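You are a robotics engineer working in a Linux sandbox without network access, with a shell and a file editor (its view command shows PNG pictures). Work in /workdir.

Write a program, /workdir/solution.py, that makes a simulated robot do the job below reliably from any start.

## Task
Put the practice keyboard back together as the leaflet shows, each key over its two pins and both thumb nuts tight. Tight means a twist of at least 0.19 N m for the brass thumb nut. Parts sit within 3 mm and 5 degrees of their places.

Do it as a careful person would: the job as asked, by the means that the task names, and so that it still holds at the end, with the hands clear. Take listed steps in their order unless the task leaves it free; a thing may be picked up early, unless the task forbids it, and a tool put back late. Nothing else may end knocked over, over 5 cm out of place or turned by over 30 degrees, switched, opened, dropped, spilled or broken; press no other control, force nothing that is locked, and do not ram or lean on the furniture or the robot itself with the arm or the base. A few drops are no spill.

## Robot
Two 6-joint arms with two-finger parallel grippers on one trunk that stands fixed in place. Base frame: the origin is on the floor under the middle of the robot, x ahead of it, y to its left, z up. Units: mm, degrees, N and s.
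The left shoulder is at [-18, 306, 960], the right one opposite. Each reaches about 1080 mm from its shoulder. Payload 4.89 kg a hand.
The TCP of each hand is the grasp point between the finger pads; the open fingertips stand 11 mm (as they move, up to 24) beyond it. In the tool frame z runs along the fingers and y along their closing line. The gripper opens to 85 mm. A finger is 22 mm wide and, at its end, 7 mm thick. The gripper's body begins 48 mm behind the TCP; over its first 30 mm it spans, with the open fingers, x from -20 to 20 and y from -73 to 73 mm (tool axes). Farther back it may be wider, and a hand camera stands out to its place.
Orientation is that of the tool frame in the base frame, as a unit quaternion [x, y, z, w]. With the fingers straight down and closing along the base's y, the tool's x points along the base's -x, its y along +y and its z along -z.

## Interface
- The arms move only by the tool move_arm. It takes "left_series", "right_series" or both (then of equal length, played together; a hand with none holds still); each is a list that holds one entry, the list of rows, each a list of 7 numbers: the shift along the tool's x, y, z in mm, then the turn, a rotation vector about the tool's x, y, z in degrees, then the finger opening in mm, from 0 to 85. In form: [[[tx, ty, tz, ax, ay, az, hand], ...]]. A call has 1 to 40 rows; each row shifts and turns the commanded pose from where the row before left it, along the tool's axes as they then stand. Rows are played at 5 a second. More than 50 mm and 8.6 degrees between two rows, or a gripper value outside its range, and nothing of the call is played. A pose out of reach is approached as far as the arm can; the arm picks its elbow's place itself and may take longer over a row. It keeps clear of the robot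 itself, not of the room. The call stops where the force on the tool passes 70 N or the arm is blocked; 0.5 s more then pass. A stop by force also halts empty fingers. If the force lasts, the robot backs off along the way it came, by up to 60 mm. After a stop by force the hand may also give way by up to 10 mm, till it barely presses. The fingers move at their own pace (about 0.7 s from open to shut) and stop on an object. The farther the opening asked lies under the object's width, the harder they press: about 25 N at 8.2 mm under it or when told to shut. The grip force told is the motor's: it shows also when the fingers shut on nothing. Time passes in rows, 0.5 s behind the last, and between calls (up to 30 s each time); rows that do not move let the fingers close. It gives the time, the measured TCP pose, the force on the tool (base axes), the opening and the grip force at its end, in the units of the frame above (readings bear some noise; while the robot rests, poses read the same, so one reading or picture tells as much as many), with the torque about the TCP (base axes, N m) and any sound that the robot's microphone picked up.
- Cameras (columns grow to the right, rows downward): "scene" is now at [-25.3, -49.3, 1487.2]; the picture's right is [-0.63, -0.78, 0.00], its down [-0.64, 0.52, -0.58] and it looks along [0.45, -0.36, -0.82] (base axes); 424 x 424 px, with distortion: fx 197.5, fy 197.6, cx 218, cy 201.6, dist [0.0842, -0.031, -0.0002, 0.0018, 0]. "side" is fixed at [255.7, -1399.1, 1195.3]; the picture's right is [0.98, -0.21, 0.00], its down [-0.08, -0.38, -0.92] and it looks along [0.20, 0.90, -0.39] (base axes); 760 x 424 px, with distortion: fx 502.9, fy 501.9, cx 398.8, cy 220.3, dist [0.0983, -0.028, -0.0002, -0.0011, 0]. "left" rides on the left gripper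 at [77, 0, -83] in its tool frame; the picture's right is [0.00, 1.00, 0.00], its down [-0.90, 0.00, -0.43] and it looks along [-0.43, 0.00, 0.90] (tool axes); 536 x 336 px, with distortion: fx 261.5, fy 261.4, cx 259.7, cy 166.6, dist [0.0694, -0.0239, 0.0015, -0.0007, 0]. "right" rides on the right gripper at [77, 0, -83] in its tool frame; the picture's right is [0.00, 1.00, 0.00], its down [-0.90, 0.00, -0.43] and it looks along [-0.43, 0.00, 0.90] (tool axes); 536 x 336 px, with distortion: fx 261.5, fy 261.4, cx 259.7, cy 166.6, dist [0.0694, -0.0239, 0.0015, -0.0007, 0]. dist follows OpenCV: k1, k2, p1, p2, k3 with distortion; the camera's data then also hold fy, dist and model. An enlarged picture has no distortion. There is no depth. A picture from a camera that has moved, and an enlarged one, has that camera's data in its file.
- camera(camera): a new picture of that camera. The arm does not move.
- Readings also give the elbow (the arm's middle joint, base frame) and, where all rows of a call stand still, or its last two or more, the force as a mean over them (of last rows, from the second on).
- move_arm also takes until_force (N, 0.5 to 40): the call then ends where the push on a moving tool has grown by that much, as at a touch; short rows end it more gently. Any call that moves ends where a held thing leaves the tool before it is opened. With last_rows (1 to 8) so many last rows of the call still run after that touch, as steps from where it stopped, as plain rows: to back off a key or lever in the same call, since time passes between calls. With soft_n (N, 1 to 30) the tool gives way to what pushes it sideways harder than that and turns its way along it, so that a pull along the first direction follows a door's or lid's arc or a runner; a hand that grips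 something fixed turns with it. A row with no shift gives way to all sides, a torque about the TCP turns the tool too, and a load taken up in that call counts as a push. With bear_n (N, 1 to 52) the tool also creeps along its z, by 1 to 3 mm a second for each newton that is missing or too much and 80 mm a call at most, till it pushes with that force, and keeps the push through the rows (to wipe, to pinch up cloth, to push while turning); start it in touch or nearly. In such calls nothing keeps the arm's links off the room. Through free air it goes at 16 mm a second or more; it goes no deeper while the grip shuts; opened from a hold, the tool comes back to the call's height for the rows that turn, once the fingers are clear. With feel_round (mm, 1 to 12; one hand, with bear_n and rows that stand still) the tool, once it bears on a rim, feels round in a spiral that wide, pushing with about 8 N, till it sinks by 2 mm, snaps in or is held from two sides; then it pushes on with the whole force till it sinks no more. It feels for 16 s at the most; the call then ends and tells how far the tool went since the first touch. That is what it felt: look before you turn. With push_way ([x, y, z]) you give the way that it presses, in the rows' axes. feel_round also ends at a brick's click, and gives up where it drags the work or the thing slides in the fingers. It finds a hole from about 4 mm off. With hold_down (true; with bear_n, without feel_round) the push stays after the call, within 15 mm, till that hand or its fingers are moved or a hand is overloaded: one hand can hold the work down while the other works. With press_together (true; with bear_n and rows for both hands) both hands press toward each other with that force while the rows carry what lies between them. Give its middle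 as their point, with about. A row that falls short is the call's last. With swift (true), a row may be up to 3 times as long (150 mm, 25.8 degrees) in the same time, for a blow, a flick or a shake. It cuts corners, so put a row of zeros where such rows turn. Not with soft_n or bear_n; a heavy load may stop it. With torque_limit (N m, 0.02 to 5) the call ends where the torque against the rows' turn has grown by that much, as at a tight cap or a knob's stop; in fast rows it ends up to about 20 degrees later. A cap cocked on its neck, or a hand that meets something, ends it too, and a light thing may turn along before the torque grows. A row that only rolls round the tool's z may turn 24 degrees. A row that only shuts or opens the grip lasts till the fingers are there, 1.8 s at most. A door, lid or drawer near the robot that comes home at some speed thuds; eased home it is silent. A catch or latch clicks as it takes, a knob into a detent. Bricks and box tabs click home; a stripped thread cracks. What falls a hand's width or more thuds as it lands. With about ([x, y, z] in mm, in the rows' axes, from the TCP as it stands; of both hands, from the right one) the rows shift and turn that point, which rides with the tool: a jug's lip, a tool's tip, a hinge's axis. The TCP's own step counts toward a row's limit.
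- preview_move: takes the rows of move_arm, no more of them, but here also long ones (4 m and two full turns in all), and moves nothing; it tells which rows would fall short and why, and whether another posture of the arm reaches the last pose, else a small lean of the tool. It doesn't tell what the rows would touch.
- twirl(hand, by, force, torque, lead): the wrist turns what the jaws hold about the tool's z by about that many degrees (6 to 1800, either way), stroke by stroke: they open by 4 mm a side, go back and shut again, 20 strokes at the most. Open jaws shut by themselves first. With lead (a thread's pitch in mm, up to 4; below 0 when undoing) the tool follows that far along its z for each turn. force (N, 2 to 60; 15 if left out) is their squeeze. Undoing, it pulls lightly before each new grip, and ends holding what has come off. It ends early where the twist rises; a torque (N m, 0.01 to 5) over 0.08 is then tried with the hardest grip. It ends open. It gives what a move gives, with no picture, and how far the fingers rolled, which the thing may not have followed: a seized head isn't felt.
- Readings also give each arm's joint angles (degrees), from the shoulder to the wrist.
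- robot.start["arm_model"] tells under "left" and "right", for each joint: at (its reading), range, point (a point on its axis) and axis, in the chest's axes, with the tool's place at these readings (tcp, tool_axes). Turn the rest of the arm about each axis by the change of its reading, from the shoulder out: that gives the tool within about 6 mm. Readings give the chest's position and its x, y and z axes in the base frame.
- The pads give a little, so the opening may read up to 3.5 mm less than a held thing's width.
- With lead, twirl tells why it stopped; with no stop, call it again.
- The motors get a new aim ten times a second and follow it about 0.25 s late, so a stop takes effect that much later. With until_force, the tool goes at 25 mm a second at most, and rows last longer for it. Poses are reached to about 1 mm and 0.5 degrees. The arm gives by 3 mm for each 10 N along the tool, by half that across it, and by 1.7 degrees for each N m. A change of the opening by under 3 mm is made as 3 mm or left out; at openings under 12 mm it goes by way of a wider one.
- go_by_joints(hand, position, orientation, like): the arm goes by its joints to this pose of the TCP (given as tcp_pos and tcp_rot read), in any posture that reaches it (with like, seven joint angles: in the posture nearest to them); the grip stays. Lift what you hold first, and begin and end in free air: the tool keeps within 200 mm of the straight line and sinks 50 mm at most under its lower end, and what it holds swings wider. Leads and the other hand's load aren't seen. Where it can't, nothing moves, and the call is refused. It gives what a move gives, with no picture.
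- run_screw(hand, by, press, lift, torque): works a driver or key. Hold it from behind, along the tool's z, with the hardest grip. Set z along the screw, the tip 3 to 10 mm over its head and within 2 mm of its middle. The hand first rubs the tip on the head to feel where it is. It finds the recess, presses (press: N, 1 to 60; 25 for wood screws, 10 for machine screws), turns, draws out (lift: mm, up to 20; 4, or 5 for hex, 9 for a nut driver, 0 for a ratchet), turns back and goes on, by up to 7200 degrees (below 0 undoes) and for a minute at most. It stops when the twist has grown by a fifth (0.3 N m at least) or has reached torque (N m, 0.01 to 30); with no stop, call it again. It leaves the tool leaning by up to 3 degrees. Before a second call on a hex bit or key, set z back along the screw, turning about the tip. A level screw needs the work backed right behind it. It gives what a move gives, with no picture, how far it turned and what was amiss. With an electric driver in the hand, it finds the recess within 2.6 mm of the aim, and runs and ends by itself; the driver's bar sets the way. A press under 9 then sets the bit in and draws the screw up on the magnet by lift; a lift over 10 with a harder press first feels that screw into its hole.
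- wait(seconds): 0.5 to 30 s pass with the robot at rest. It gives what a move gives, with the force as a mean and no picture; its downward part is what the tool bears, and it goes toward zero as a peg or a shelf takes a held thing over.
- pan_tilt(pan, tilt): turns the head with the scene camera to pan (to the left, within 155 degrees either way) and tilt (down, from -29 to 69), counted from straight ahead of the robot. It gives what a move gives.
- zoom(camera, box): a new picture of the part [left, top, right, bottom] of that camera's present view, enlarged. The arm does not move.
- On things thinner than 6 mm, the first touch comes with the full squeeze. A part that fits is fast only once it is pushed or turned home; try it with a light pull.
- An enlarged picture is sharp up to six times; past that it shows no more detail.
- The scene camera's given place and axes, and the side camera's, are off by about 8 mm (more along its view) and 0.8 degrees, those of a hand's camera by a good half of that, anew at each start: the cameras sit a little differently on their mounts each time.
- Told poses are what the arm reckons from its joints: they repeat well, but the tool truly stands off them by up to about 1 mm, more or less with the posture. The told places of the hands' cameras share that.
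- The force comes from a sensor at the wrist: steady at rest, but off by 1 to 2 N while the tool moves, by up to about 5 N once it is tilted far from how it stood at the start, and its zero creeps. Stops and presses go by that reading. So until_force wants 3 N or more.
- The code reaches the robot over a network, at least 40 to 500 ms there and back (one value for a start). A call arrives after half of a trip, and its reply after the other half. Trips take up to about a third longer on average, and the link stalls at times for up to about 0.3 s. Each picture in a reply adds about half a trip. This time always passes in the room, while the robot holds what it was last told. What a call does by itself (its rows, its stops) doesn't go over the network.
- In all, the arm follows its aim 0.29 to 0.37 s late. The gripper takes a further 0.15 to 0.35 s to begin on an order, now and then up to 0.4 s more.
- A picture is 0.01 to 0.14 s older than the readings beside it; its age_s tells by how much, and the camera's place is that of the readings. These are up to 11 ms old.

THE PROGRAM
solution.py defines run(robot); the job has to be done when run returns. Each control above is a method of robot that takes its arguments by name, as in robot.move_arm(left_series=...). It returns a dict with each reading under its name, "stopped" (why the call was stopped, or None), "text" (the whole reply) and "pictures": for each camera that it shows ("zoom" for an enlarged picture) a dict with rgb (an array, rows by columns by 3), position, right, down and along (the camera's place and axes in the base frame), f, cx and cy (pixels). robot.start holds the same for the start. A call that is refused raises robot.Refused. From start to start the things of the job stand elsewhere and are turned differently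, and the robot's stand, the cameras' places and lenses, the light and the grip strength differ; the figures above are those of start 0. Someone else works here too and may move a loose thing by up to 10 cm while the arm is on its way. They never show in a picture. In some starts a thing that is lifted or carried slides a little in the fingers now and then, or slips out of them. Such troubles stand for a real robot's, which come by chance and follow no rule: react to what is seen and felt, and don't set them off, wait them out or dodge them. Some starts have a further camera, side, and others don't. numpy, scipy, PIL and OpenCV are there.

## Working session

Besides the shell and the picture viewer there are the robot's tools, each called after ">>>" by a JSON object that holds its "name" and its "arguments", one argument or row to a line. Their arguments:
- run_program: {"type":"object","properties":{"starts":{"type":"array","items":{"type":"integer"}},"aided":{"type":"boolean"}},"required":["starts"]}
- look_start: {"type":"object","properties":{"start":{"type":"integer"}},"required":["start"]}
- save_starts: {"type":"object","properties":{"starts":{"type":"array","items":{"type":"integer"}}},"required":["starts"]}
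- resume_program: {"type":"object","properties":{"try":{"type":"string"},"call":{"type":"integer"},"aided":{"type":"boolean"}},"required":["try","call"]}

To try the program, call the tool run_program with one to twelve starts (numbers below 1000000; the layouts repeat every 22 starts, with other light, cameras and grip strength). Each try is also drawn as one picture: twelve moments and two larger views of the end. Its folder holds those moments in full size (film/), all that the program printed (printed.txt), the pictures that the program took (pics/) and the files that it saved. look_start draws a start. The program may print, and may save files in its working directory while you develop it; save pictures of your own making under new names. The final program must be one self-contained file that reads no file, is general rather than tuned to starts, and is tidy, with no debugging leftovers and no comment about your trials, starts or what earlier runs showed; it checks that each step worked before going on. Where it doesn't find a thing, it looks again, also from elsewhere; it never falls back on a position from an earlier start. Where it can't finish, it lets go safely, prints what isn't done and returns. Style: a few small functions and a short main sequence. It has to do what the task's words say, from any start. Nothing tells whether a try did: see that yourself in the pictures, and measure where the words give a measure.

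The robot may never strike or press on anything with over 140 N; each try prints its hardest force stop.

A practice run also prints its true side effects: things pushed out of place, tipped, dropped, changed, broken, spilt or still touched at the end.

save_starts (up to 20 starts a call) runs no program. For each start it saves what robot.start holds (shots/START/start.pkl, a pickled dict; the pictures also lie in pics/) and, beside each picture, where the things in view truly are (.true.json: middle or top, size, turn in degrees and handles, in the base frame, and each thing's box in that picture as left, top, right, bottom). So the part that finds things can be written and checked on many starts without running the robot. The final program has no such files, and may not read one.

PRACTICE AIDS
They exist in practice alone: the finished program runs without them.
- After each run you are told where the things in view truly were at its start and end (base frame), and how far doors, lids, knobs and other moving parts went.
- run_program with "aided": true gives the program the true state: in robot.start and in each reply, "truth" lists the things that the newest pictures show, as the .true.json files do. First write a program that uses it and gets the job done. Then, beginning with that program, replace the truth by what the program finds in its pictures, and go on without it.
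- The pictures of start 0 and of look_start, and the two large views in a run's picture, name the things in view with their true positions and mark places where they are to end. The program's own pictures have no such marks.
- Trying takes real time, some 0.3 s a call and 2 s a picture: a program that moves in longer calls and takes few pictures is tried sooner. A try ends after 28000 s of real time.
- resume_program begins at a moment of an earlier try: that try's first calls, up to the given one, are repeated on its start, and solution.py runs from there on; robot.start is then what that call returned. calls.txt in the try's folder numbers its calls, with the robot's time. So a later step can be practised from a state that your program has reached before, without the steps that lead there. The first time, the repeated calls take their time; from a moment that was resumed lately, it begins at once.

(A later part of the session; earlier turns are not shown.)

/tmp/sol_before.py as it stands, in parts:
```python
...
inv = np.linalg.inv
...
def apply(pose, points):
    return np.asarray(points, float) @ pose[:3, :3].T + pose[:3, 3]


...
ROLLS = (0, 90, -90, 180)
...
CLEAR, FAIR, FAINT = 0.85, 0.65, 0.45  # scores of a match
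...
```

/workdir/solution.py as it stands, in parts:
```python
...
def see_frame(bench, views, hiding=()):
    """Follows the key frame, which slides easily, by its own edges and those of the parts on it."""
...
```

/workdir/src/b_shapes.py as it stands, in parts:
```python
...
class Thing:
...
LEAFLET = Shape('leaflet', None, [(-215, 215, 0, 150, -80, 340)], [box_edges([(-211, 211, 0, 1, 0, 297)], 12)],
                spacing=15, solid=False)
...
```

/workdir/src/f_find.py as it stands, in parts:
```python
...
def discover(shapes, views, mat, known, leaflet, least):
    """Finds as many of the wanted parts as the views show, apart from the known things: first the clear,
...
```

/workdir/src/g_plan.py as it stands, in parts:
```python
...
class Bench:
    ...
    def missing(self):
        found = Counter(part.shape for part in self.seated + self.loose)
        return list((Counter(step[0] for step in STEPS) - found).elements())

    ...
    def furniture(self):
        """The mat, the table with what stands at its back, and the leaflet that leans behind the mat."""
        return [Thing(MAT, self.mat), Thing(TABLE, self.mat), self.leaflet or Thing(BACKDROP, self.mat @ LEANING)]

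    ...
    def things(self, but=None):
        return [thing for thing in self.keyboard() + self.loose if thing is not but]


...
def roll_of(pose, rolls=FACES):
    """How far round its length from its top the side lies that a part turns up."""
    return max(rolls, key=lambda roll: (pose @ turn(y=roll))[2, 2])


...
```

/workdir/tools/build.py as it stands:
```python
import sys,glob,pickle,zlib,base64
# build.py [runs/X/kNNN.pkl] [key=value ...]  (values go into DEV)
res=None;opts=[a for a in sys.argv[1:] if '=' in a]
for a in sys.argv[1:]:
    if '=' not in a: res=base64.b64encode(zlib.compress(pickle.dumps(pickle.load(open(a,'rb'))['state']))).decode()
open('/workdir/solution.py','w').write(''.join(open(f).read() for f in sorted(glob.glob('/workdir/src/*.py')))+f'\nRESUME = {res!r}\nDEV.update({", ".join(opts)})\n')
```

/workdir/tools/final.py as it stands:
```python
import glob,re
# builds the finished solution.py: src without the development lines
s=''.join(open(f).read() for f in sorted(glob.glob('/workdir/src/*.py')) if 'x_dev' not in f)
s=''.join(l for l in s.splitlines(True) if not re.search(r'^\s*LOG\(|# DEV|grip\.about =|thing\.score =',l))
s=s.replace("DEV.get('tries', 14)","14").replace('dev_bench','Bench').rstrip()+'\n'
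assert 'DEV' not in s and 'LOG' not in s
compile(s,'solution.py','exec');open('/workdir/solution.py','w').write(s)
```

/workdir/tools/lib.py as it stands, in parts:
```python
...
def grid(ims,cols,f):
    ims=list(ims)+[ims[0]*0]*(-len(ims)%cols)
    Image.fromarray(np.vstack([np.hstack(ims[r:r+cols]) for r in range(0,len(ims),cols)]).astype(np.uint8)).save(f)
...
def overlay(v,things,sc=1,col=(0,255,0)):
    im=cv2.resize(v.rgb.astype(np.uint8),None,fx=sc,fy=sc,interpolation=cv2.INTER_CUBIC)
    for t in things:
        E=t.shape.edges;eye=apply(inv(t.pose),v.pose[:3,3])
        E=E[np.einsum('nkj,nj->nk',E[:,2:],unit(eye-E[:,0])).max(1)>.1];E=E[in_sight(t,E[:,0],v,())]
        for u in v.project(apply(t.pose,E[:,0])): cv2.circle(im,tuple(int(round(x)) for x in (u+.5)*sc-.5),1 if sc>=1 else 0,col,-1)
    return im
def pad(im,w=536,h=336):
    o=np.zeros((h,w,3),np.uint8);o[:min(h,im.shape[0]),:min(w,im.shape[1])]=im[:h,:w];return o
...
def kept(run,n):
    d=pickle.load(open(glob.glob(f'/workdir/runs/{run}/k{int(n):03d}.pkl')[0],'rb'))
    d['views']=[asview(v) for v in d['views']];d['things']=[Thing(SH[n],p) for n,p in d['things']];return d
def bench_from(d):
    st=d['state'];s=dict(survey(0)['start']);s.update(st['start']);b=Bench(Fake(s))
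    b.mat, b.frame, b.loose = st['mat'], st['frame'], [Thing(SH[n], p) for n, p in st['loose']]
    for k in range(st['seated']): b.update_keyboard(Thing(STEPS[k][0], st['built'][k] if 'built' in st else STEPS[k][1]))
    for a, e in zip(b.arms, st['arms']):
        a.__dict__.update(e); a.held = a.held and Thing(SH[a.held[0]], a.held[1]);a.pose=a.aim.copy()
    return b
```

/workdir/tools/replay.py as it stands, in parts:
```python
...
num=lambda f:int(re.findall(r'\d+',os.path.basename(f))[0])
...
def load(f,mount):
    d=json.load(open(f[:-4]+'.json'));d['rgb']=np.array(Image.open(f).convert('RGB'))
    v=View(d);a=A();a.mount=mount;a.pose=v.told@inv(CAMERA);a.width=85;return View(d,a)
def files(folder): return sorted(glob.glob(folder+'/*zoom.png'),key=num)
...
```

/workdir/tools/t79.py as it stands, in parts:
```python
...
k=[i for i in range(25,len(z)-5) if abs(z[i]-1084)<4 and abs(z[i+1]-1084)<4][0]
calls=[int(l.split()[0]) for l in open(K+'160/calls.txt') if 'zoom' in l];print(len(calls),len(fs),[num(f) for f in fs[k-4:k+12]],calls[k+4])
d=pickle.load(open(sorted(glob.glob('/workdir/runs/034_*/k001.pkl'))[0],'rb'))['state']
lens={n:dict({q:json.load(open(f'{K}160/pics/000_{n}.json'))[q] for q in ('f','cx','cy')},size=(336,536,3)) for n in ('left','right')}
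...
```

```bash
cat /tmp/bash_jobs.1000/b22bba2f13c6/stdout
```

```text
/tmp/r0.txt:40
/tmp/r1.txt:35
93 jobs
DIFF 034_start118 186 3 1 5 old: [('thumb nut', 0.0, [729, 141, 763], 0)] new: [('thumb nut', 0.83, [664, 42, 831], 0)]
DIFF 033_start74 1 10 19 14 old: [('rail', 0.0, [431, 271, 770], 90)] new: [('rail', 1.03, [1063, -181, 764], 0)]
DIFF 025_start54 118 3 1 3 old: [('cheek block', 0.0, [421, -432, 769], -90)] new: [('cheek block', 0.76, [421, -432, 769], 90)]
DIFF 025_start54 152 12 1 9 old: [] new: [('thumb nut', 0.85, [347, -595, 835], 0)]
DIFF 025_start54 185 3 1 7 old: [] new: [('thumb nut', 0.88, [347, -595, 835], 0)]
DIFF 025_start51 134 12 1 8 old: [] new: [('thumb nut', 0.82, [298, -570, 836], 0)]
DIFF 025_start51 170 3 1 6 old: [] new: [('thumb nut', 0.86, [298, -570, 835], 0)]
93 jobs
DIFF 034_start118 215 3 1 6 old: [] new: [('thumb nut', 0.87, [660, 36, 835], 0)]
DIFF 033_start90 1 10 19 24 old: [('cheek block', 0.0, [426, 312, 761], -90)] new: [('cheek block', 0.76, [426, 312, 761], 90)]
DIFF 033_start74 143 12 1 1 old: [] new: [('rail', 1.01, [1064, -181, 764], 0)]
DIFF 033_start74 147 3 1 1 old: [] new: [('rail', 0.74, [1069, -181, 760], 0)]
DIFF 033_start70 112 3 1 2 old: [('cheek block', 0.0, [783, -97, 777], 0)] new: [('cheek block', 1.1, [783, -97, 777], 180)]
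DIFF 025_start54 151 3 1 4 old: [] new: [('thumb nut', 0.74, [607, -781, 790], -90)]
DIFF 025_start54 183 3 1 6 old: [] new: [('thumb nut', 0.85, [347, -595, 835], 0)]
DIFF 025_start52 1 10 19 31 old: [('rail', 0.0, [434, 279, 761], -90), ('cheek block', 0.0, [504, 243, 776], 0)] new: [('rail', 1.04, [1064, -181, 765], 0), ('cheek block', 1.05, [516, 228, 776], 0)]
DIFF 025_start52 122 12 1 2 old: [] new: [('rail', 1.04, [1064, -181, 765], 0)]
DIFF 025_start51 133 3 1 6 old: [] new: [('thumb nut', 0.85, [298, -570, 835], 0)]
DIFF 025_start51 168 3 1 8 old: [] new: [('thumb nut', 0.84, [299, -570, 835], 0)]
```

```bash
cd /workdir && grep -n -E "STEP|#18[3-9]|#21[3-7]|Mishap|left the" runs/034_start118/log.txt | tail -32 | cut -c1-170; cd tools; python - <<'E'
from lib import *
for k in (186,215):
    d=kept('034_start118',k);b=bench_from(d);print(len(b.seated),apply(b.frame,[(-106,72,73),(106,72,73)]),[(t.shape.name,t.middle) for t in b.loose])
    if k==186: ims=[pad(v.rgb) for v in d['views']]
    else: ims+=[pad(v.rgb) for v in d['views']]
grid(ims,3,'/workdir/view/o.png')
E
```

```text
7:[72|111|150] === STEP 0 contact strip #2
30:[106|180|222] === STEP 1 red dot key #11
47:[138|237|275] === STEP 2 orange dot key #18
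64:[174|305|346] === STEP 3 yellow dot key #25
78:[204|354|395] === STEP 4 green dot key #31
95:[323|446|487] === STEP 5 teal dot key #38
112:[357|504|543] === STEP 6 blue dot key #45
126:[391|569|599] === STEP 7 purple dot key #51
151:[432|644|664] === STEP 8 wide red dot key #60
165:[574|749|752] === STEP 9 black key #66
202:[617|818|829] === STEP 10 black key #79
216:[645|868|874] === STEP 11 black key #85
253:[688|938|953] === STEP 12 black key #98
374:[825|1146|1233] === STEP 13 black key #135
397:[863|1204|1300] === STEP 14 cheek block #144
417:[918|1273|1395] === STEP 15 cheek block #152
431:[1067|1380|1506] === STEP 16 rail #158
471:[1112|1447|1625] === STEP 17 thumb nut #172
503:[1170|1555|1901] seek 0.78 [-1.4  -3.21 -0.53  0.3  -0.26  2.03] #183
506:[1184|1580|1927] stock 19 #184
507:[1190|1587|1935] close 0.13 thumb nut [ 1.9  -2.19  0.13 -5.92 -7.9   0.12] at [  39. -138.    6.] 0 #185
509:[1199|1597|1947] stock 19 #186
510:[1205|1605|1957] close 0.8 thumb nut [-1.    0.45 -0.36 -0.23  3.44  0.01] at [434.  59.   6.] 0 #187
511:[1209|1614|1965] pregrasp right (0, 9, 180, 30, 0, 0) 14 0.83 [ 0.1   0.03  0.28 -0.    0.    0.  ] #188
515:[1224|1645|1998] close 0.85 thumb nut [0.6  0.18 0.22 1.75 0.25 0.  ] at [321. -80.   6.] 0 #189
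600:[1289|1810|2768]    held 0.74 0.76 [ 0.28  0.17 -0.03 -0.03  0.02 -0.  ] #213
607:[1301|1842|2914] seek 0.74 [ 0.45  0.76 -0.7   1.27 -0.41 -0.27] #214
611:[1315|1866|2948] stock 18 #215
613:[1321|1876|2958] seated 0.82 [ 0.27 -1.13 -1.09  0.92 -0.24  0.  ] [0.27 1.32 1.3 ] False #216
614:[1321|1876|2958] === STEP 18 thumb nut #217
628:[1349|1915|3011] === STEP 19 tighten #223
642:[1383|2113|3604] === STEP 19 tighten #228
17 [[ 660.7    37.03  835.85]
 [ 814.2  -109.19  836.29]] [('thumb nut', array([1041.02, -353.29,  765.82])), ('thumb nut', array([728.59, 140.89, 763.07]))]
17 [[ 660.25   37.24  835.67]
 [ 814.26 -108.44  836.6 ]] [('thumb nut', array([ 622.6 , -213.19,  765.1 ]))]
```

View /workdir/view/o.png

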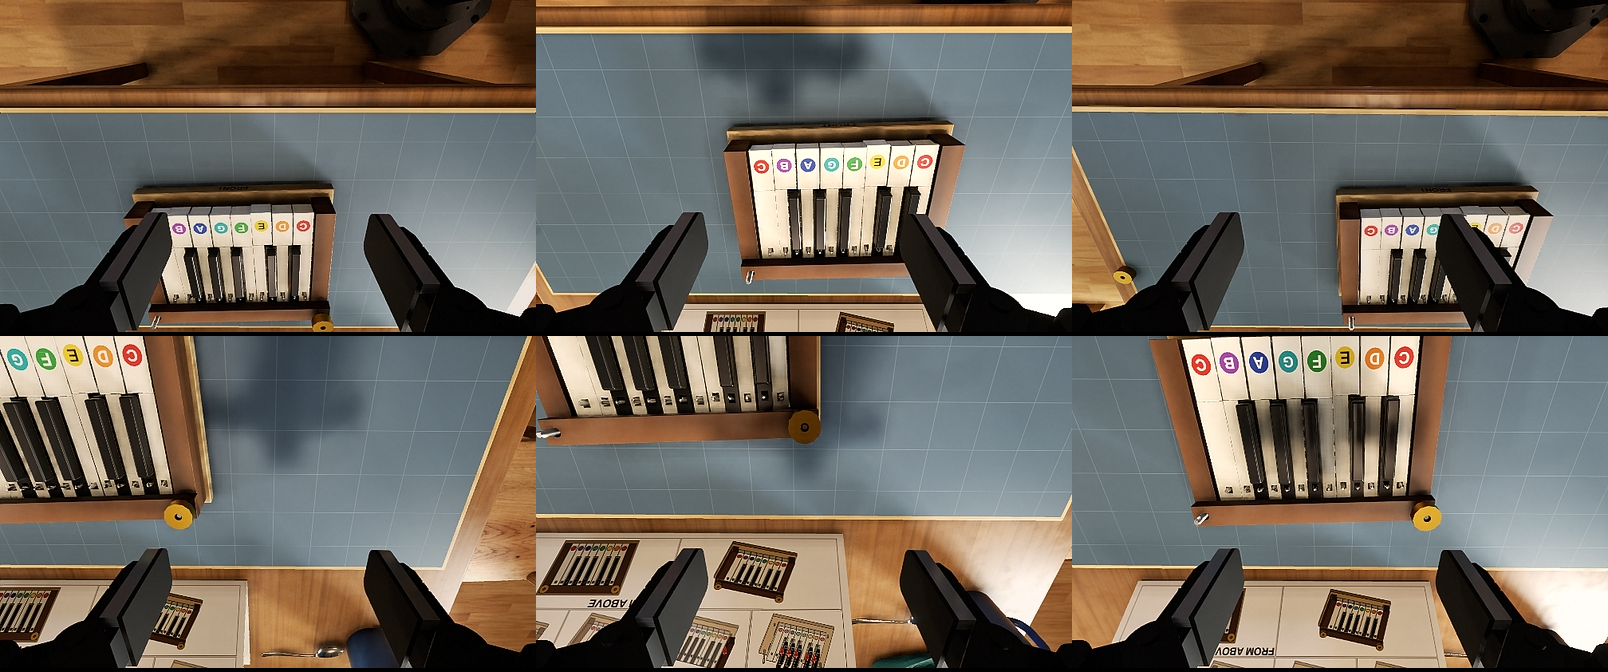

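```bash
cd /workdir/tools && cat > craft.py <<'E'
# craft.py b177 DIR picture : state for a resume at that picture
from replay import *
b,V=globals()[sys.argv[1]]();D=sys.argv[2];fs=files(D+'/pics');n=int(sys.argv[3])
if len(sys.argv)>4: see_frame(b,V(sys.argv[4],*map(int,sys.argv[5:])))
calls=[int(l.split()[0]) for l in open(D+'/calls.txt') if 'zoom' in l];assert len(calls)==len(fs)
print('call',calls[[num(f) for f in fs].index(n)])
d=pickle.load(open(sorted(glob.glob('/workdir/runs/034_*/k001.pkl'))[0],'rb'))['state']
lens={n:dict({q:json.load(open(f'{D}/pics/000_{n}.json'))[q] for q in ('f','cx','cy')},size=(336,536,3)) for n in ('left','right')}
st=dict(leaflet=b.leaflet.pose,mat=b.mat,frame=b.frame,loose=[],seated=len(b.seated),arms=[dict(mount=a.mount,calibrated=a.calibrated,held=None) for a in b.arms],start=dict(d['start'],lens=lens))
pickle.dump(dict(state=st),open(D+'/k.pkl','wb'))
E
python craft.py b177 /workdir/keep043/177 833 right 845 848 && cd .. && python tools/build.py keep043/177/k.pkl
```

```text
   frame 0.7 [ 0.34  0.34  0.51 -0.02  0.04 -0.05]
call 780
```

>>> {"name": "resume_program", "arguments": {
  "try": "043_start177",
  "call": 780
}}

```text
start 177: the program ran to its end; ended at 1163 s after 53 calls; force stops 0; side effects: none; picture: runs/044_start177/film.png
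truly, at the start (base frame, mm): key frame middle [677.0, -75.0, 798.0], turned 54.0 degrees; red dot key middle [423.0, 129.0, 769.0], turned -45.0 degrees; black key middle [758.0, -225.0, 775.0], turned -42.0 degrees; orange dot key middle [597.0, 223.0, 769.0], turned -45.0 degrees; black key middle [783.0, -247.0, 775.0], turned -45.0 degrees; yellow dot key middle [317.0, 200.0, 769.0], turned 119.0 degrees; green dot key middle [502.0, 49.0, 769.0], turned -45.0 degrees; black key middle [817.0, -281.0, 775.0], turned -45.0 degrees; teal dot key middle [557.0, 263.0, 769.0], turned -45.0 degrees; black key middle [850.0, -315.0, 775.0], turned -45.0 degrees; blue dot key middle [383.0, 168.0, 769.0], turned -45.0 degrees; black key middle [884.0, -349.0, 775.0], turned -45.0 degrees; purple dot key middle [636.0, 184.0, 769.0], turned -45.0 degrees; wide red dot key middle [462.0, 89.0, 769.0], turned -45.0 degrees; contact strip middle [912.0, -205.0, 764.0], turned -45.0 degrees; cheek block middle [570.0, 369.0, 776.0], turned 128.0 degrees
truly, at the end (base frame, mm): key frame middle [677.0, -75.0, 798.0], turned 54.0 degrees; red dot key middle [627.0, -140.0, 799.0], turned 54.0 degrees; black key middle [675.0, -38.0, 818.0], turned -122.0 degrees; orange dot key middle [641.0, -121.0, 799.0], turned 54.0 degrees; black key middle [783.0, -247.0, 775.0], turned -45.0 degrees; yellow dot key middle [654.0, -102.0, 799.0], turned 54.0 degrees; green dot key middle [668.0, -84.0, 799.0], turned 53.0 degrees; black key middle [613.0, -118.0, 805.0], turned 54.0 degrees; teal dot key middle [682.0, -65.0, 799.0], turned 54.0 degrees; black key middle [631.0, -96.0, 805.0], turned 54.0 degrees; blue dot key middle [697.0, -46.0, 799.0], turned 54.0 degrees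; black key middle [654.0, -64.0, 805.0], turned 53.0 degrees; purple dot key middle [710.0, -27.0, 799.0], turned 55.0 degrees; wide red dot key middle [724.0, -7.0, 799.0], turned 53.0 degrees; contact strip middle [665.0, -66.0, 782.0], turned 54.0 degrees; cheek block middle [570.0, 369.0, 776.0], turned 128.0 degrees
```

```bash
cd /workdir && cat runs/044_start177/log.txt | cut -c1-220
```

```text
[0|0|958] === STEP 12 black key #1
[9|1040|965] sought 7
[9|1040|988] stock 18 #2
[41|1103|1042] gone cheek block
[41|1103|1042] gone cheek block
[41|1103|1042] sought 3
[41|1103|1059] stock 19 #3
[49|1133|1084] close 0.79 black key [ 0.47  0.19 -0.05 -0.27  0.61  0.96] at [  4. -34.  58.] 90 #4
[53|1163|1130]      ~~~~~~~^^^^^^^^^^^^^^^^^^^^^^^^
  File "solution.py", line 1604, in persist
    return _persist(bench, step, *details)
  File "solution.py", line 1408, in persist
    if step(bench, *details):
       ~~~~^^^^^^^^^^^^^^^^^
  File "solution.py", line 1500, in assemble
    lay_ready(bench, thing)
    ~~~~~~~~~^^^^^^^^^^^^^^
  File "solution.py", line 1371, in lay_ready
    pick(bench, thing, plan)
    ~~~~^^^^^^^^^^^^^^^^^^^^
  File "solution.py", line 1296, in pick
    LOG('pregrasp', arm.name, grip.about, play, round(support, 2), to_six(inv(part.pose) @ seen.pose), keep=[view], things=[seen])
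                              ^^^^^^^^^^
AttributeError: 'Grip' object has no attribute 'about'
```

```bash
cd /workdir && grep -n "grip.about" src/*.py | cut -c1-140; sed -i "s/LOG('pregrasp', arm.name, grip.about,/LOG('pregrasp', arm.name, getattr(grip, 'about', 'edges'),/" src/i_act.py && python tools/build.py keep043/177/k.pkl
```

```text
src/g_plan.py:103:            grip.about = (y, depth, flip, pitch, roll, skew)
src/i_act.py:40:    LOG('pregrasp', arm.name, grip.about, play, round(support, 2), to_six(inv(part.pose) @ seen.pose), keep=[view], things=[
```

>>> {"name": "resume_program", "arguments": {
  "try": "043_start177",
  "call": 780
}}

```text
start 177: the program ran to its end; ended at 2176 s after 528 calls; force stops 0; side effects: none; picture: runs/045_start177/film.png
truly, at the start (base frame, mm): key frame middle [677.0, -75.0, 798.0], turned 54.0 degrees; red dot key middle [423.0, 129.0, 769.0], turned -45.0 degrees; black key middle [758.0, -225.0, 775.0], turned -42.0 degrees; orange dot key middle [597.0, 223.0, 769.0], turned -45.0 degrees; black key middle [783.0, -247.0, 775.0], turned -45.0 degrees; yellow dot key middle [317.0, 200.0, 769.0], turned 119.0 degrees; green dot key middle [502.0, 49.0, 769.0], turned -45.0 degrees; black key middle [817.0, -281.0, 775.0], turned -45.0 degrees; teal dot key middle [557.0, 263.0, 769.0], turned -45.0 degrees; black key middle [850.0, -315.0, 775.0], turned -45.0 degrees; blue dot key middle [383.0, 168.0, 769.0], turned -45.0 degrees; black key middle [884.0, -349.0, 775.0], turned -45.0 degrees; purple dot key middle [636.0, 184.0, 769.0], turned -45.0 degrees; wide red dot key middle [462.0, 89.0, 769.0], turned -45.0 degrees; contact strip middle [912.0, -205.0, 764.0], turned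 -45.0 degrees; cheek block middle [570.0, 369.0, 776.0], turned 128.0 degrees
truly, at the end (base frame, mm): key frame middle [676.0, -75.0, 798.0], turned 54.0 degrees; red dot key middle [627.0, -140.0, 799.0], turned 54.0 degrees; black key middle [686.0, -19.0, 805.0], turned 54.0 degrees; orange dot key middle [640.0, -120.0, 799.0], turned 54.0 degrees; black key middle [670.0, -41.0, 805.0], turned 53.0 degrees; yellow dot key middle [654.0, -102.0, 799.0], turned 54.0 degrees; green dot key middle [667.0, -83.0, 799.0], turned 53.0 degrees; black key middle [613.0, -118.0, 805.0], turned 54.0 degrees; teal dot key middle [682.0, -65.0, 799.0], turned 54.0 degrees; black key middle [630.0, -96.0, 805.0], turned 54.0 degrees; blue dot key middle [696.0, -45.0, 799.0], turned 53.0 degrees; black key middle [654.0, -63.0, 805.0], turned 53.0 degrees; purple dot key middle [710.0, -27.0, 799.0], turned 54.0 degrees; wide red dot key middle [724.0, -7.0, 799.0], turned 53.0 degrees; contact strip middle [665.0, -66.0, 782.0], turned 54.0 degrees; cheek block middle [613.0, -160.0, 794.0], turned 53.0 degrees
A thumb nut took a twist of 0.33 N m.
A thumb nut took a twist of 0.39 N m.
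The keyboard is together and both thumb nuts are tight.
```

```bash
cd /workdir && grep -v "^\[[0-9|]*\]    " runs/045_start177/log.txt | cut -c1-170 | head -40; grep -n "frame\|nut" runs/045_start177/log.txt | tail -20 | cut -c1-150
```

```text
[0|0|0] === STEP 12 black key #1
[9|1040|8] sought 7
[9|1040|23] stock 18 #2
[15|1060|40] close 0.81 black key [ 1.32 -0.19 -0.44 -0.33 -2.68 -0.12] at [  4. -34.  59.] 90 #3
[19|1088|81] pregrasp right edges 14 0.82 [ 0.53 -0.18  0.62  0.17  0.06  0.04] #4
[26|1104|100] put down [ 0.45 -0.86 -1.04 -0.11  0.03  0.17] [-140.  -100.    13.4]
[34|1116|111] close 0.84 black key [-0.66  0.22 -0.96 -0.26  0.9  -0.05] at [ 228. -106.   15.] 0 #5
[43|1126|120] pregrasp right (30, 9, 180, 0, 0, 0) 14 0.75 [-0.06 -0.44 -0.13  0.2   0.07  0.14] #6
[52|1144|143] lowered 4.1 drop 3.5 [-0.5 -1.   0.1]
[60|1154|153] seated 0.75 [ 0.8  -0.35 -0.52 -0.04 -0.48 -0.04] [0.86 0.35 0.63] False #9
[60|1154|153] === STEP 13 black key #10
[66|1161|160] close 0.68 black key [-18.33  -1.4    1.81  -1.13  36.67   0.5 ] at [-140.  -93.    7.] 90 #11
[72|1176|171] pregrasp left (0, 9, 0, 0, 90, 0) 14 0.69 [-1.25  0.42 -0.14  0.27 -0.05 -0.35] #12
[97|1245|250] put down [-0.06  0.17  0.19 -0.1  -0.06  0.31] [-320.   -40.    15.5]
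[105|1256|259] close 0.81 black key [-0.5  -1.31  0.   -0.22 -0.58 -0.47] at [-320.  -39.   15.] 0 #14
[114|1265|266] pregrasp left (30, 9, 180, 0, 0, 0) 14 0.6 [ 0.41 -0.05  0.18  0.24  0.08  0.24] #15
[125|1286|293] lowered 4.4 drop 3.5 [-0.3 -0.3 -0.6]
[133|1295|304] seated 0.74 [-0.2  -0.24  0.2  -0.62  0.87  0.05] [0.3  0.25 0.78] False #19
[133|1295|304] === STEP 14 cheek block #20
[141|1310|317] close 0.37 cheek block [ 16.9   -6.61  67.01   0.01 -44.4   -0.53] at [351.  49.  78.] 90 #21
[150|1319|325] gone cheek block
[150|1319|325] sought 3
[150|1319|343] stock 17 #22
[182|1377|385] sought 2
[182|1377|386] stock 19 #23
[188|1386|394] close 0.96 cheek block [-0.03 -0.43  0.02 -0.08  0.42  0.21] at [-358.  178.   18.] 0 #24
[212|1397|406] pregrasp left (10, 7, 180, 0, 0, 0) 14 0.79 [ 0.2  -0.2   0.09 -0.17 -0.06 -0.19] #25
[223|1422|450] lowered 0.9 drop 5 [-1.6  1.3  0. ]
[231|1431|461] seated 0.82 [-0.47 -1.51 -0.51 -0.16  0.11 -0.07] [0.56 1.53 0.76] False #29
[231|1431|461] === STEP 15 cheek block #30
[237|1440|469] close 1.01 cheek block [-0.12  0.63  0.31  0.08  0.38  0.15] at [-433.  163.   18.] 0 #31
[261|1453|480] pregrasp left (10, 7, 180, 0, 0, 0) 14 0.79 [-0.4  -0.12 -0.16 -0.23 -0.02 -0.11] #32
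[272|1477|516] lowered 1.5 drop 5 [-0.2 -0.5 -0.5]
[280|1486|526] seated 0.81 [-0.04  0.62 -0.8  -0.42  0.02 -0.07] [0.13 0.89 1.41] False #36
[280|1486|526] === STEP 16 rail #37
[288|1501|539] close 1.13 rail [-0.39  1.19 -0.36 -0.28 -0.23 -0.14] at [344.  75.   6.] 0 #38
[292|1510|549] pregrasp right (40, 7, 180, -45, 0, 0) 14 0.79 [-0.54 -0.57 -0.1   0.38  0.03  0.1 ] #39
[299|1527|568] put down [-1.45  1.25 -0.09 -0.3  -0.07  0.1 ] [ 280. -100.    6.]
[307|1537|577] close 1.12 rail [ 1.64 -1.13 -0.2  -0.15  0.27  0.24] at [280. -98.   6.] 0 #40
[314|1543|582] pregrasp right (40, 9, 180, 0, 0, 0) 14 0.84 [-0.12  0.16  0.4  -0.13 -0.01  0.02] #41
169:[436|1729|773]    frame 0.7 [-0.08  0.08  0.07  0.   -0.02  0.  ]
172:[438|1731|776]    frame 0.7 [-0.23 -0.07 -0.08 -0.01 -0.01  0.  ]
175:[440|1733|779]    frame 0.7 [0.1  0.17 0.05 0.05 0.04 0.02]
181:[450|1753|836]    frame 0.67 [ 0.81 -0.7  -0.73 -0.19  0.1  -0.18]
184:[456|1766|846]    frame 0.69 [ 0.52  0.07 -0.01  0.07  0.03  0.12]
185:[456|1766|846]   nut 0.79 67.0 [-106.19   71.84   67.13   -0.     -0.     60.  ] #73
187:[463|1828|995]    frame 0.68 [ 0.01  0.15  0.36  0.08 -0.05  0.04]
188:[463|1828|995]   nut 0.78 64.8 [-106.19   71.86   65.     -0.     -0.     60.  ] #74
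190:[470|1889|1136]    frame 0.68 [-0.04  0.22  0.14  0.04  0.08  0.06]
191:[470|1889|1136]   nut 0.78 62.6 [-106.18   71.9    62.82   -0.     -0.     60.  ] #75
194:[477|1947|1271]    frame 0.67 [ 0.05  0.08 -0.26  0.02 -0.04 -0.15]
195:[477|1947|1271]   nut 0.77 61.0 [-106.21   71.84   61.06   -0.     -0.     60.  ] #76
198:[496|1972|1319]    frame 0.69 [-0.27 -0.14  0.37  0.11 -0.04  0.05]
199:[496|1972|1319]   nut 0.74 67.0 [105.72  71.33  66.79   0.    -0.    60.  ] #78
201:[503|2034|1453]    frame 0.68 [-0.15  0.02  0.09  0.03 -0.02  0.03]
202:[503|2034|1453]   nut 0.76 64.8 [105.69  71.4   64.55   0.    -0.    60.  ] #79
204:[510|2097|1594]    frame 0.69 [-0.1   0.16  0.26  0.02  0.02  0.11]
205:[510|2097|1594]   nut 0.73 62.6 [105.74  71.5   62.39   0.    -0.    60.  ] #80
208:[517|2154|1728]    frame 0.69 [ 0.19  0.14 -0.02 -0.    0.02 -0.02]
209:[517|2154|1728]   nut 0.72 61.0 [105.71  71.43  60.82   0.    -0.    60.  ] #81
```

```bash
cd /workdir/tools; cat > t86.py <<'E'
from lib import *
import lib
d=kept('045_start177',2);b=bench_from(d);b.leaflet=Thing(LEAFLET,d['state']['leaflet']);L=b.loose
for t in L: print(t.shape.name,apply(inv(b.mat),t.middle).round(),roll_of(t.pose,ANY_ROLL))
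grid([pad(overlay(v,L)) for v in d['views']],3,'/workdir/view/o.png')
b.loose=[]
for rolls in (ROLLS,FACES):
    lib.ROLLS=rolls
    print([(t.shape.name,round(t.score,2),apply(inv(b.mat),t.middle).round().tolist(),roll_of(t.pose,ANY_ROLL)) for t in discover(b.missing(),d['views'],b.mat,b.things(),b.furniture()[2],FAIR)])
E
python t86.py
```

```text
rail [346.  76.   6.] 1
cheek block [358.  52.  16.] 1
cheek block [346.  47.  47.] 9
thumb nut [165. 162.   5.] 0
black key [ 228. -106.   16.] 2
black key [  3. -34.  58.] 122
[('rail', np.float64(1.05), [346.0, 76.0, 6.0], 1), ('cheek block', np.float64(0.79), [358.0, 52.0, 16.0], 1), ('cheek block', np.float64(0.72), [346.0, 47.0, 47.0], 9), ('thumb nut', np.float64(0.78), [165.0, 162.0, 5.0], 0), ('black key', np.float64(0.83), [228.0, -106.0, 16.0], 2), ('black key', np.float64(0.7), [3.0, -34.0, 58.0], 122)]
[('rail', np.float64(1.05), [346.0, 76.0, 6.0], 1), ('cheek block', np.float64(0.79), [358.0, 52.0, 16.0], 1), ('cheek block', np.float64(0.72), [346.0, 47.0, 47.0], 9), ('thumb nut', np.float64(0.78), [165.0, 162.0, 5.0], 0), ('black key', np.float64(0.83), [228.0, -106.0, 16.0], 2)]
```

View /workdir/view/o.png

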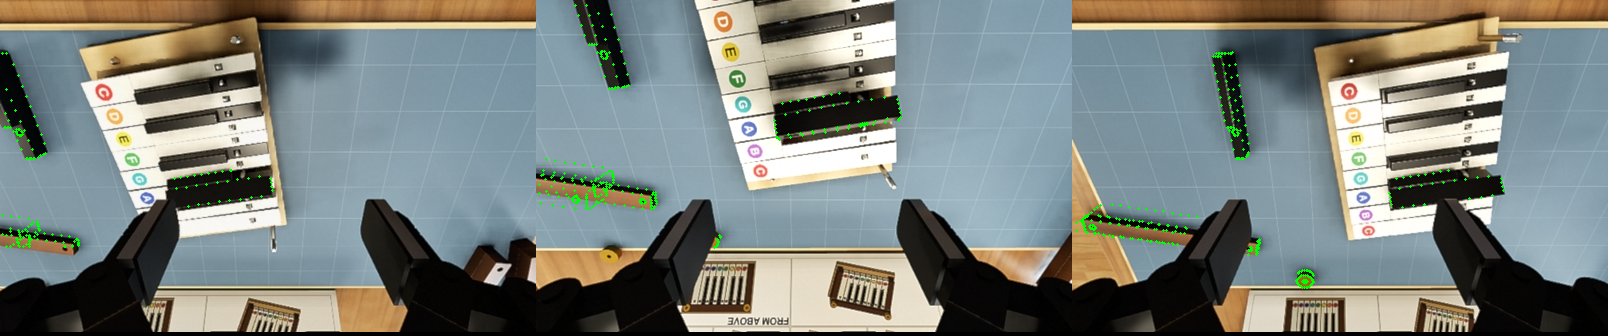

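```bash
cd /workdir && python tools/final.py && awk 'length>125' solution.py; grep -n -i "pickle\|open(\|truth\|debug\|RESUME\|about'" solution.py; python -m pyflakes solution.py 2>/dev/null; diff bak/solution_043.py solution.py; mkdir -p bak/v14 && cp src/*.py bak/v14/ && cp solution.py bak/solution_046.py
```

```text
165a166
>         """Whether the two would fill the same room. There is room between the pins."""
167c168,169
<         return other.distance(apply(self.pose, spine)).min() < 2
---
>         sunk = other.distance(apply(self.pose, self.shape.skin)) < -3
>         return other.shape is not PINS and (other.distance(apply(self.pose, spine)).min() < 2 or sunk.mean() > 0.12)
583c585,587
< ROLLS = (0, 90, -90, 180)
---
> FACES = (0, 90, -90, 180)
> ROLLS = FACES + (45, -45, 135, -135)  # on top of other things a part may also lie between two faces
> ANY_ROLL = range(-180, 180)
686c690
<         if not (yaw and shape in (STRIP, RAIL, NUT) or roll == 180 and shape in (RAIL, NUT)):
---
>         if not (yaw and shape in (STRIP, RAIL, NUT) or abs(roll) > 90 and shape in (RAIL, NUT) or roll % 90 and not lift):
753,754c757,758
<     def add_seated(self, part):
<         self.seated.append(part)
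---
>     def update_keyboard(self, *added):
>         self.seated += added
820c824
< def roll_of(pose):
---
> def roll_of(pose, rolls=FACES):
822c826
<     return max(ROLLS, key=lambda roll: (pose @ turn(y=roll))[2, 2])
---
>     return max(rolls, key=lambda roll: (pose @ turn(y=roll))[2, 2])
841a846,856
> def edge_grips(shape, roll):
>     """Grips from above across the edges of a part that lies on none of its faces, with their costs."""
>     lowest = apply(turn(y=-roll), shape.corners)[:, 2].min()
>     for y, depth, flip in itertools.product(shape.middle[1] + shape.size[1] * np.linspace(-0.4, 0.4, 9), (6, 3), (0, 180)):
>         section = apply(turn(y=-roll), corners([box for box in shape.boxes if box[2] - 11 < y < box[3] + 11]))
>         left, right = section[section[:, 0].argmin()], section[section[:, 0].argmax()]
>         x, _, z = (left + right) / 2
>         spot = turn(y=roll) @ shift(x, y, max(z - depth, lowest + 2))
>         yield abs(y - shape.middle[1]) / 10 - depth * 0.7, Grip(spot, turn(z=flip + 90) @ DOWN, right[0] - left[0])
> 
> 
904a920,931
> def plan_edge_lift(bench, thing, roll):
>     """A pick for a part that lies so askew that the fingers can't get at its faces."""
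>     around = bench.furniture() + bench.things(but=thing)
>     options = [(cost + (14 - play) / 2 + norm(thing.middle - arm.base) / 200, arm, grip, play)
>                for cost, grip in edge_grips(thing.shape, roll) for arm in bench.seeing() for play in (14, 7)]
>     for arm, grip, play in cheapest_first(options):
>         part = way_in(arm, thing, grip, play, around, 1.5)
>         if part:
>             return Pick(arm, part, grip, play)
>     return None
> 
> 
1129c1156
<     scored = [(score, seen) for score, seen in scored if not any(map(seen.overlaps, others[2:]))]
---
>     scored = [(score, seen) for score, seen in scored if not any(map(seen.overlaps, others))]
1309c1336
<     If it can't be lifted, a part that is in the way is moved instead, or else it is drawn nearer."""
---
>     If it can't be lifted by its faces, a part in its way is moved, or else it is lifted by its edges or drawn nearer."""
1320a1348,1352
>     roll = roll_of(thing.pose, ANY_ROLL)
>     plan = plan_edge_lift(bench, thing, roll)
>     if plan:
>         pick(bench, thing, plan)
>         return put_down(bench, plan.arm, roll)
1343c1375
<             put_down(bench, arm, roll_of(arm.pose @ arm.held.pose))
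---
>             put_down(bench, arm, roll_of(arm.pose @ arm.held.pose, ANY_ROLL))
1419c1451
<     bench.add_seated(Thing(shape, seat @ from_six(to_six(off) * (1, 1, 0, 0, 0, 1))))
---
>     bench.update_keyboard(Thing(shape, seat if shape is NUT else seat @ from_six(to_six(off) * (1, 1, 0, 0, 0, 1))))
1489a1522
>     bench.update_keyboard()
1508c1541
<     bench, nuts = Bench(robot), [Thing(NUT, start) for start in THREAD_STARTS]
---
>     bench, tight = Bench(robot), 0
1512c1545
<             nuts = [nut for nut in nuts if not persist(bench, tighten, nut)]
---
>             tight = sum(persist(bench, tighten, part) for part in bench.seated if part.shape is NUT)
1517c1550
<     left += ['tightening a thumb nut'] * len(nuts)
---
>     left += ['tightening a thumb nut'] * (len(THREAD_STARTS) - tight)
```

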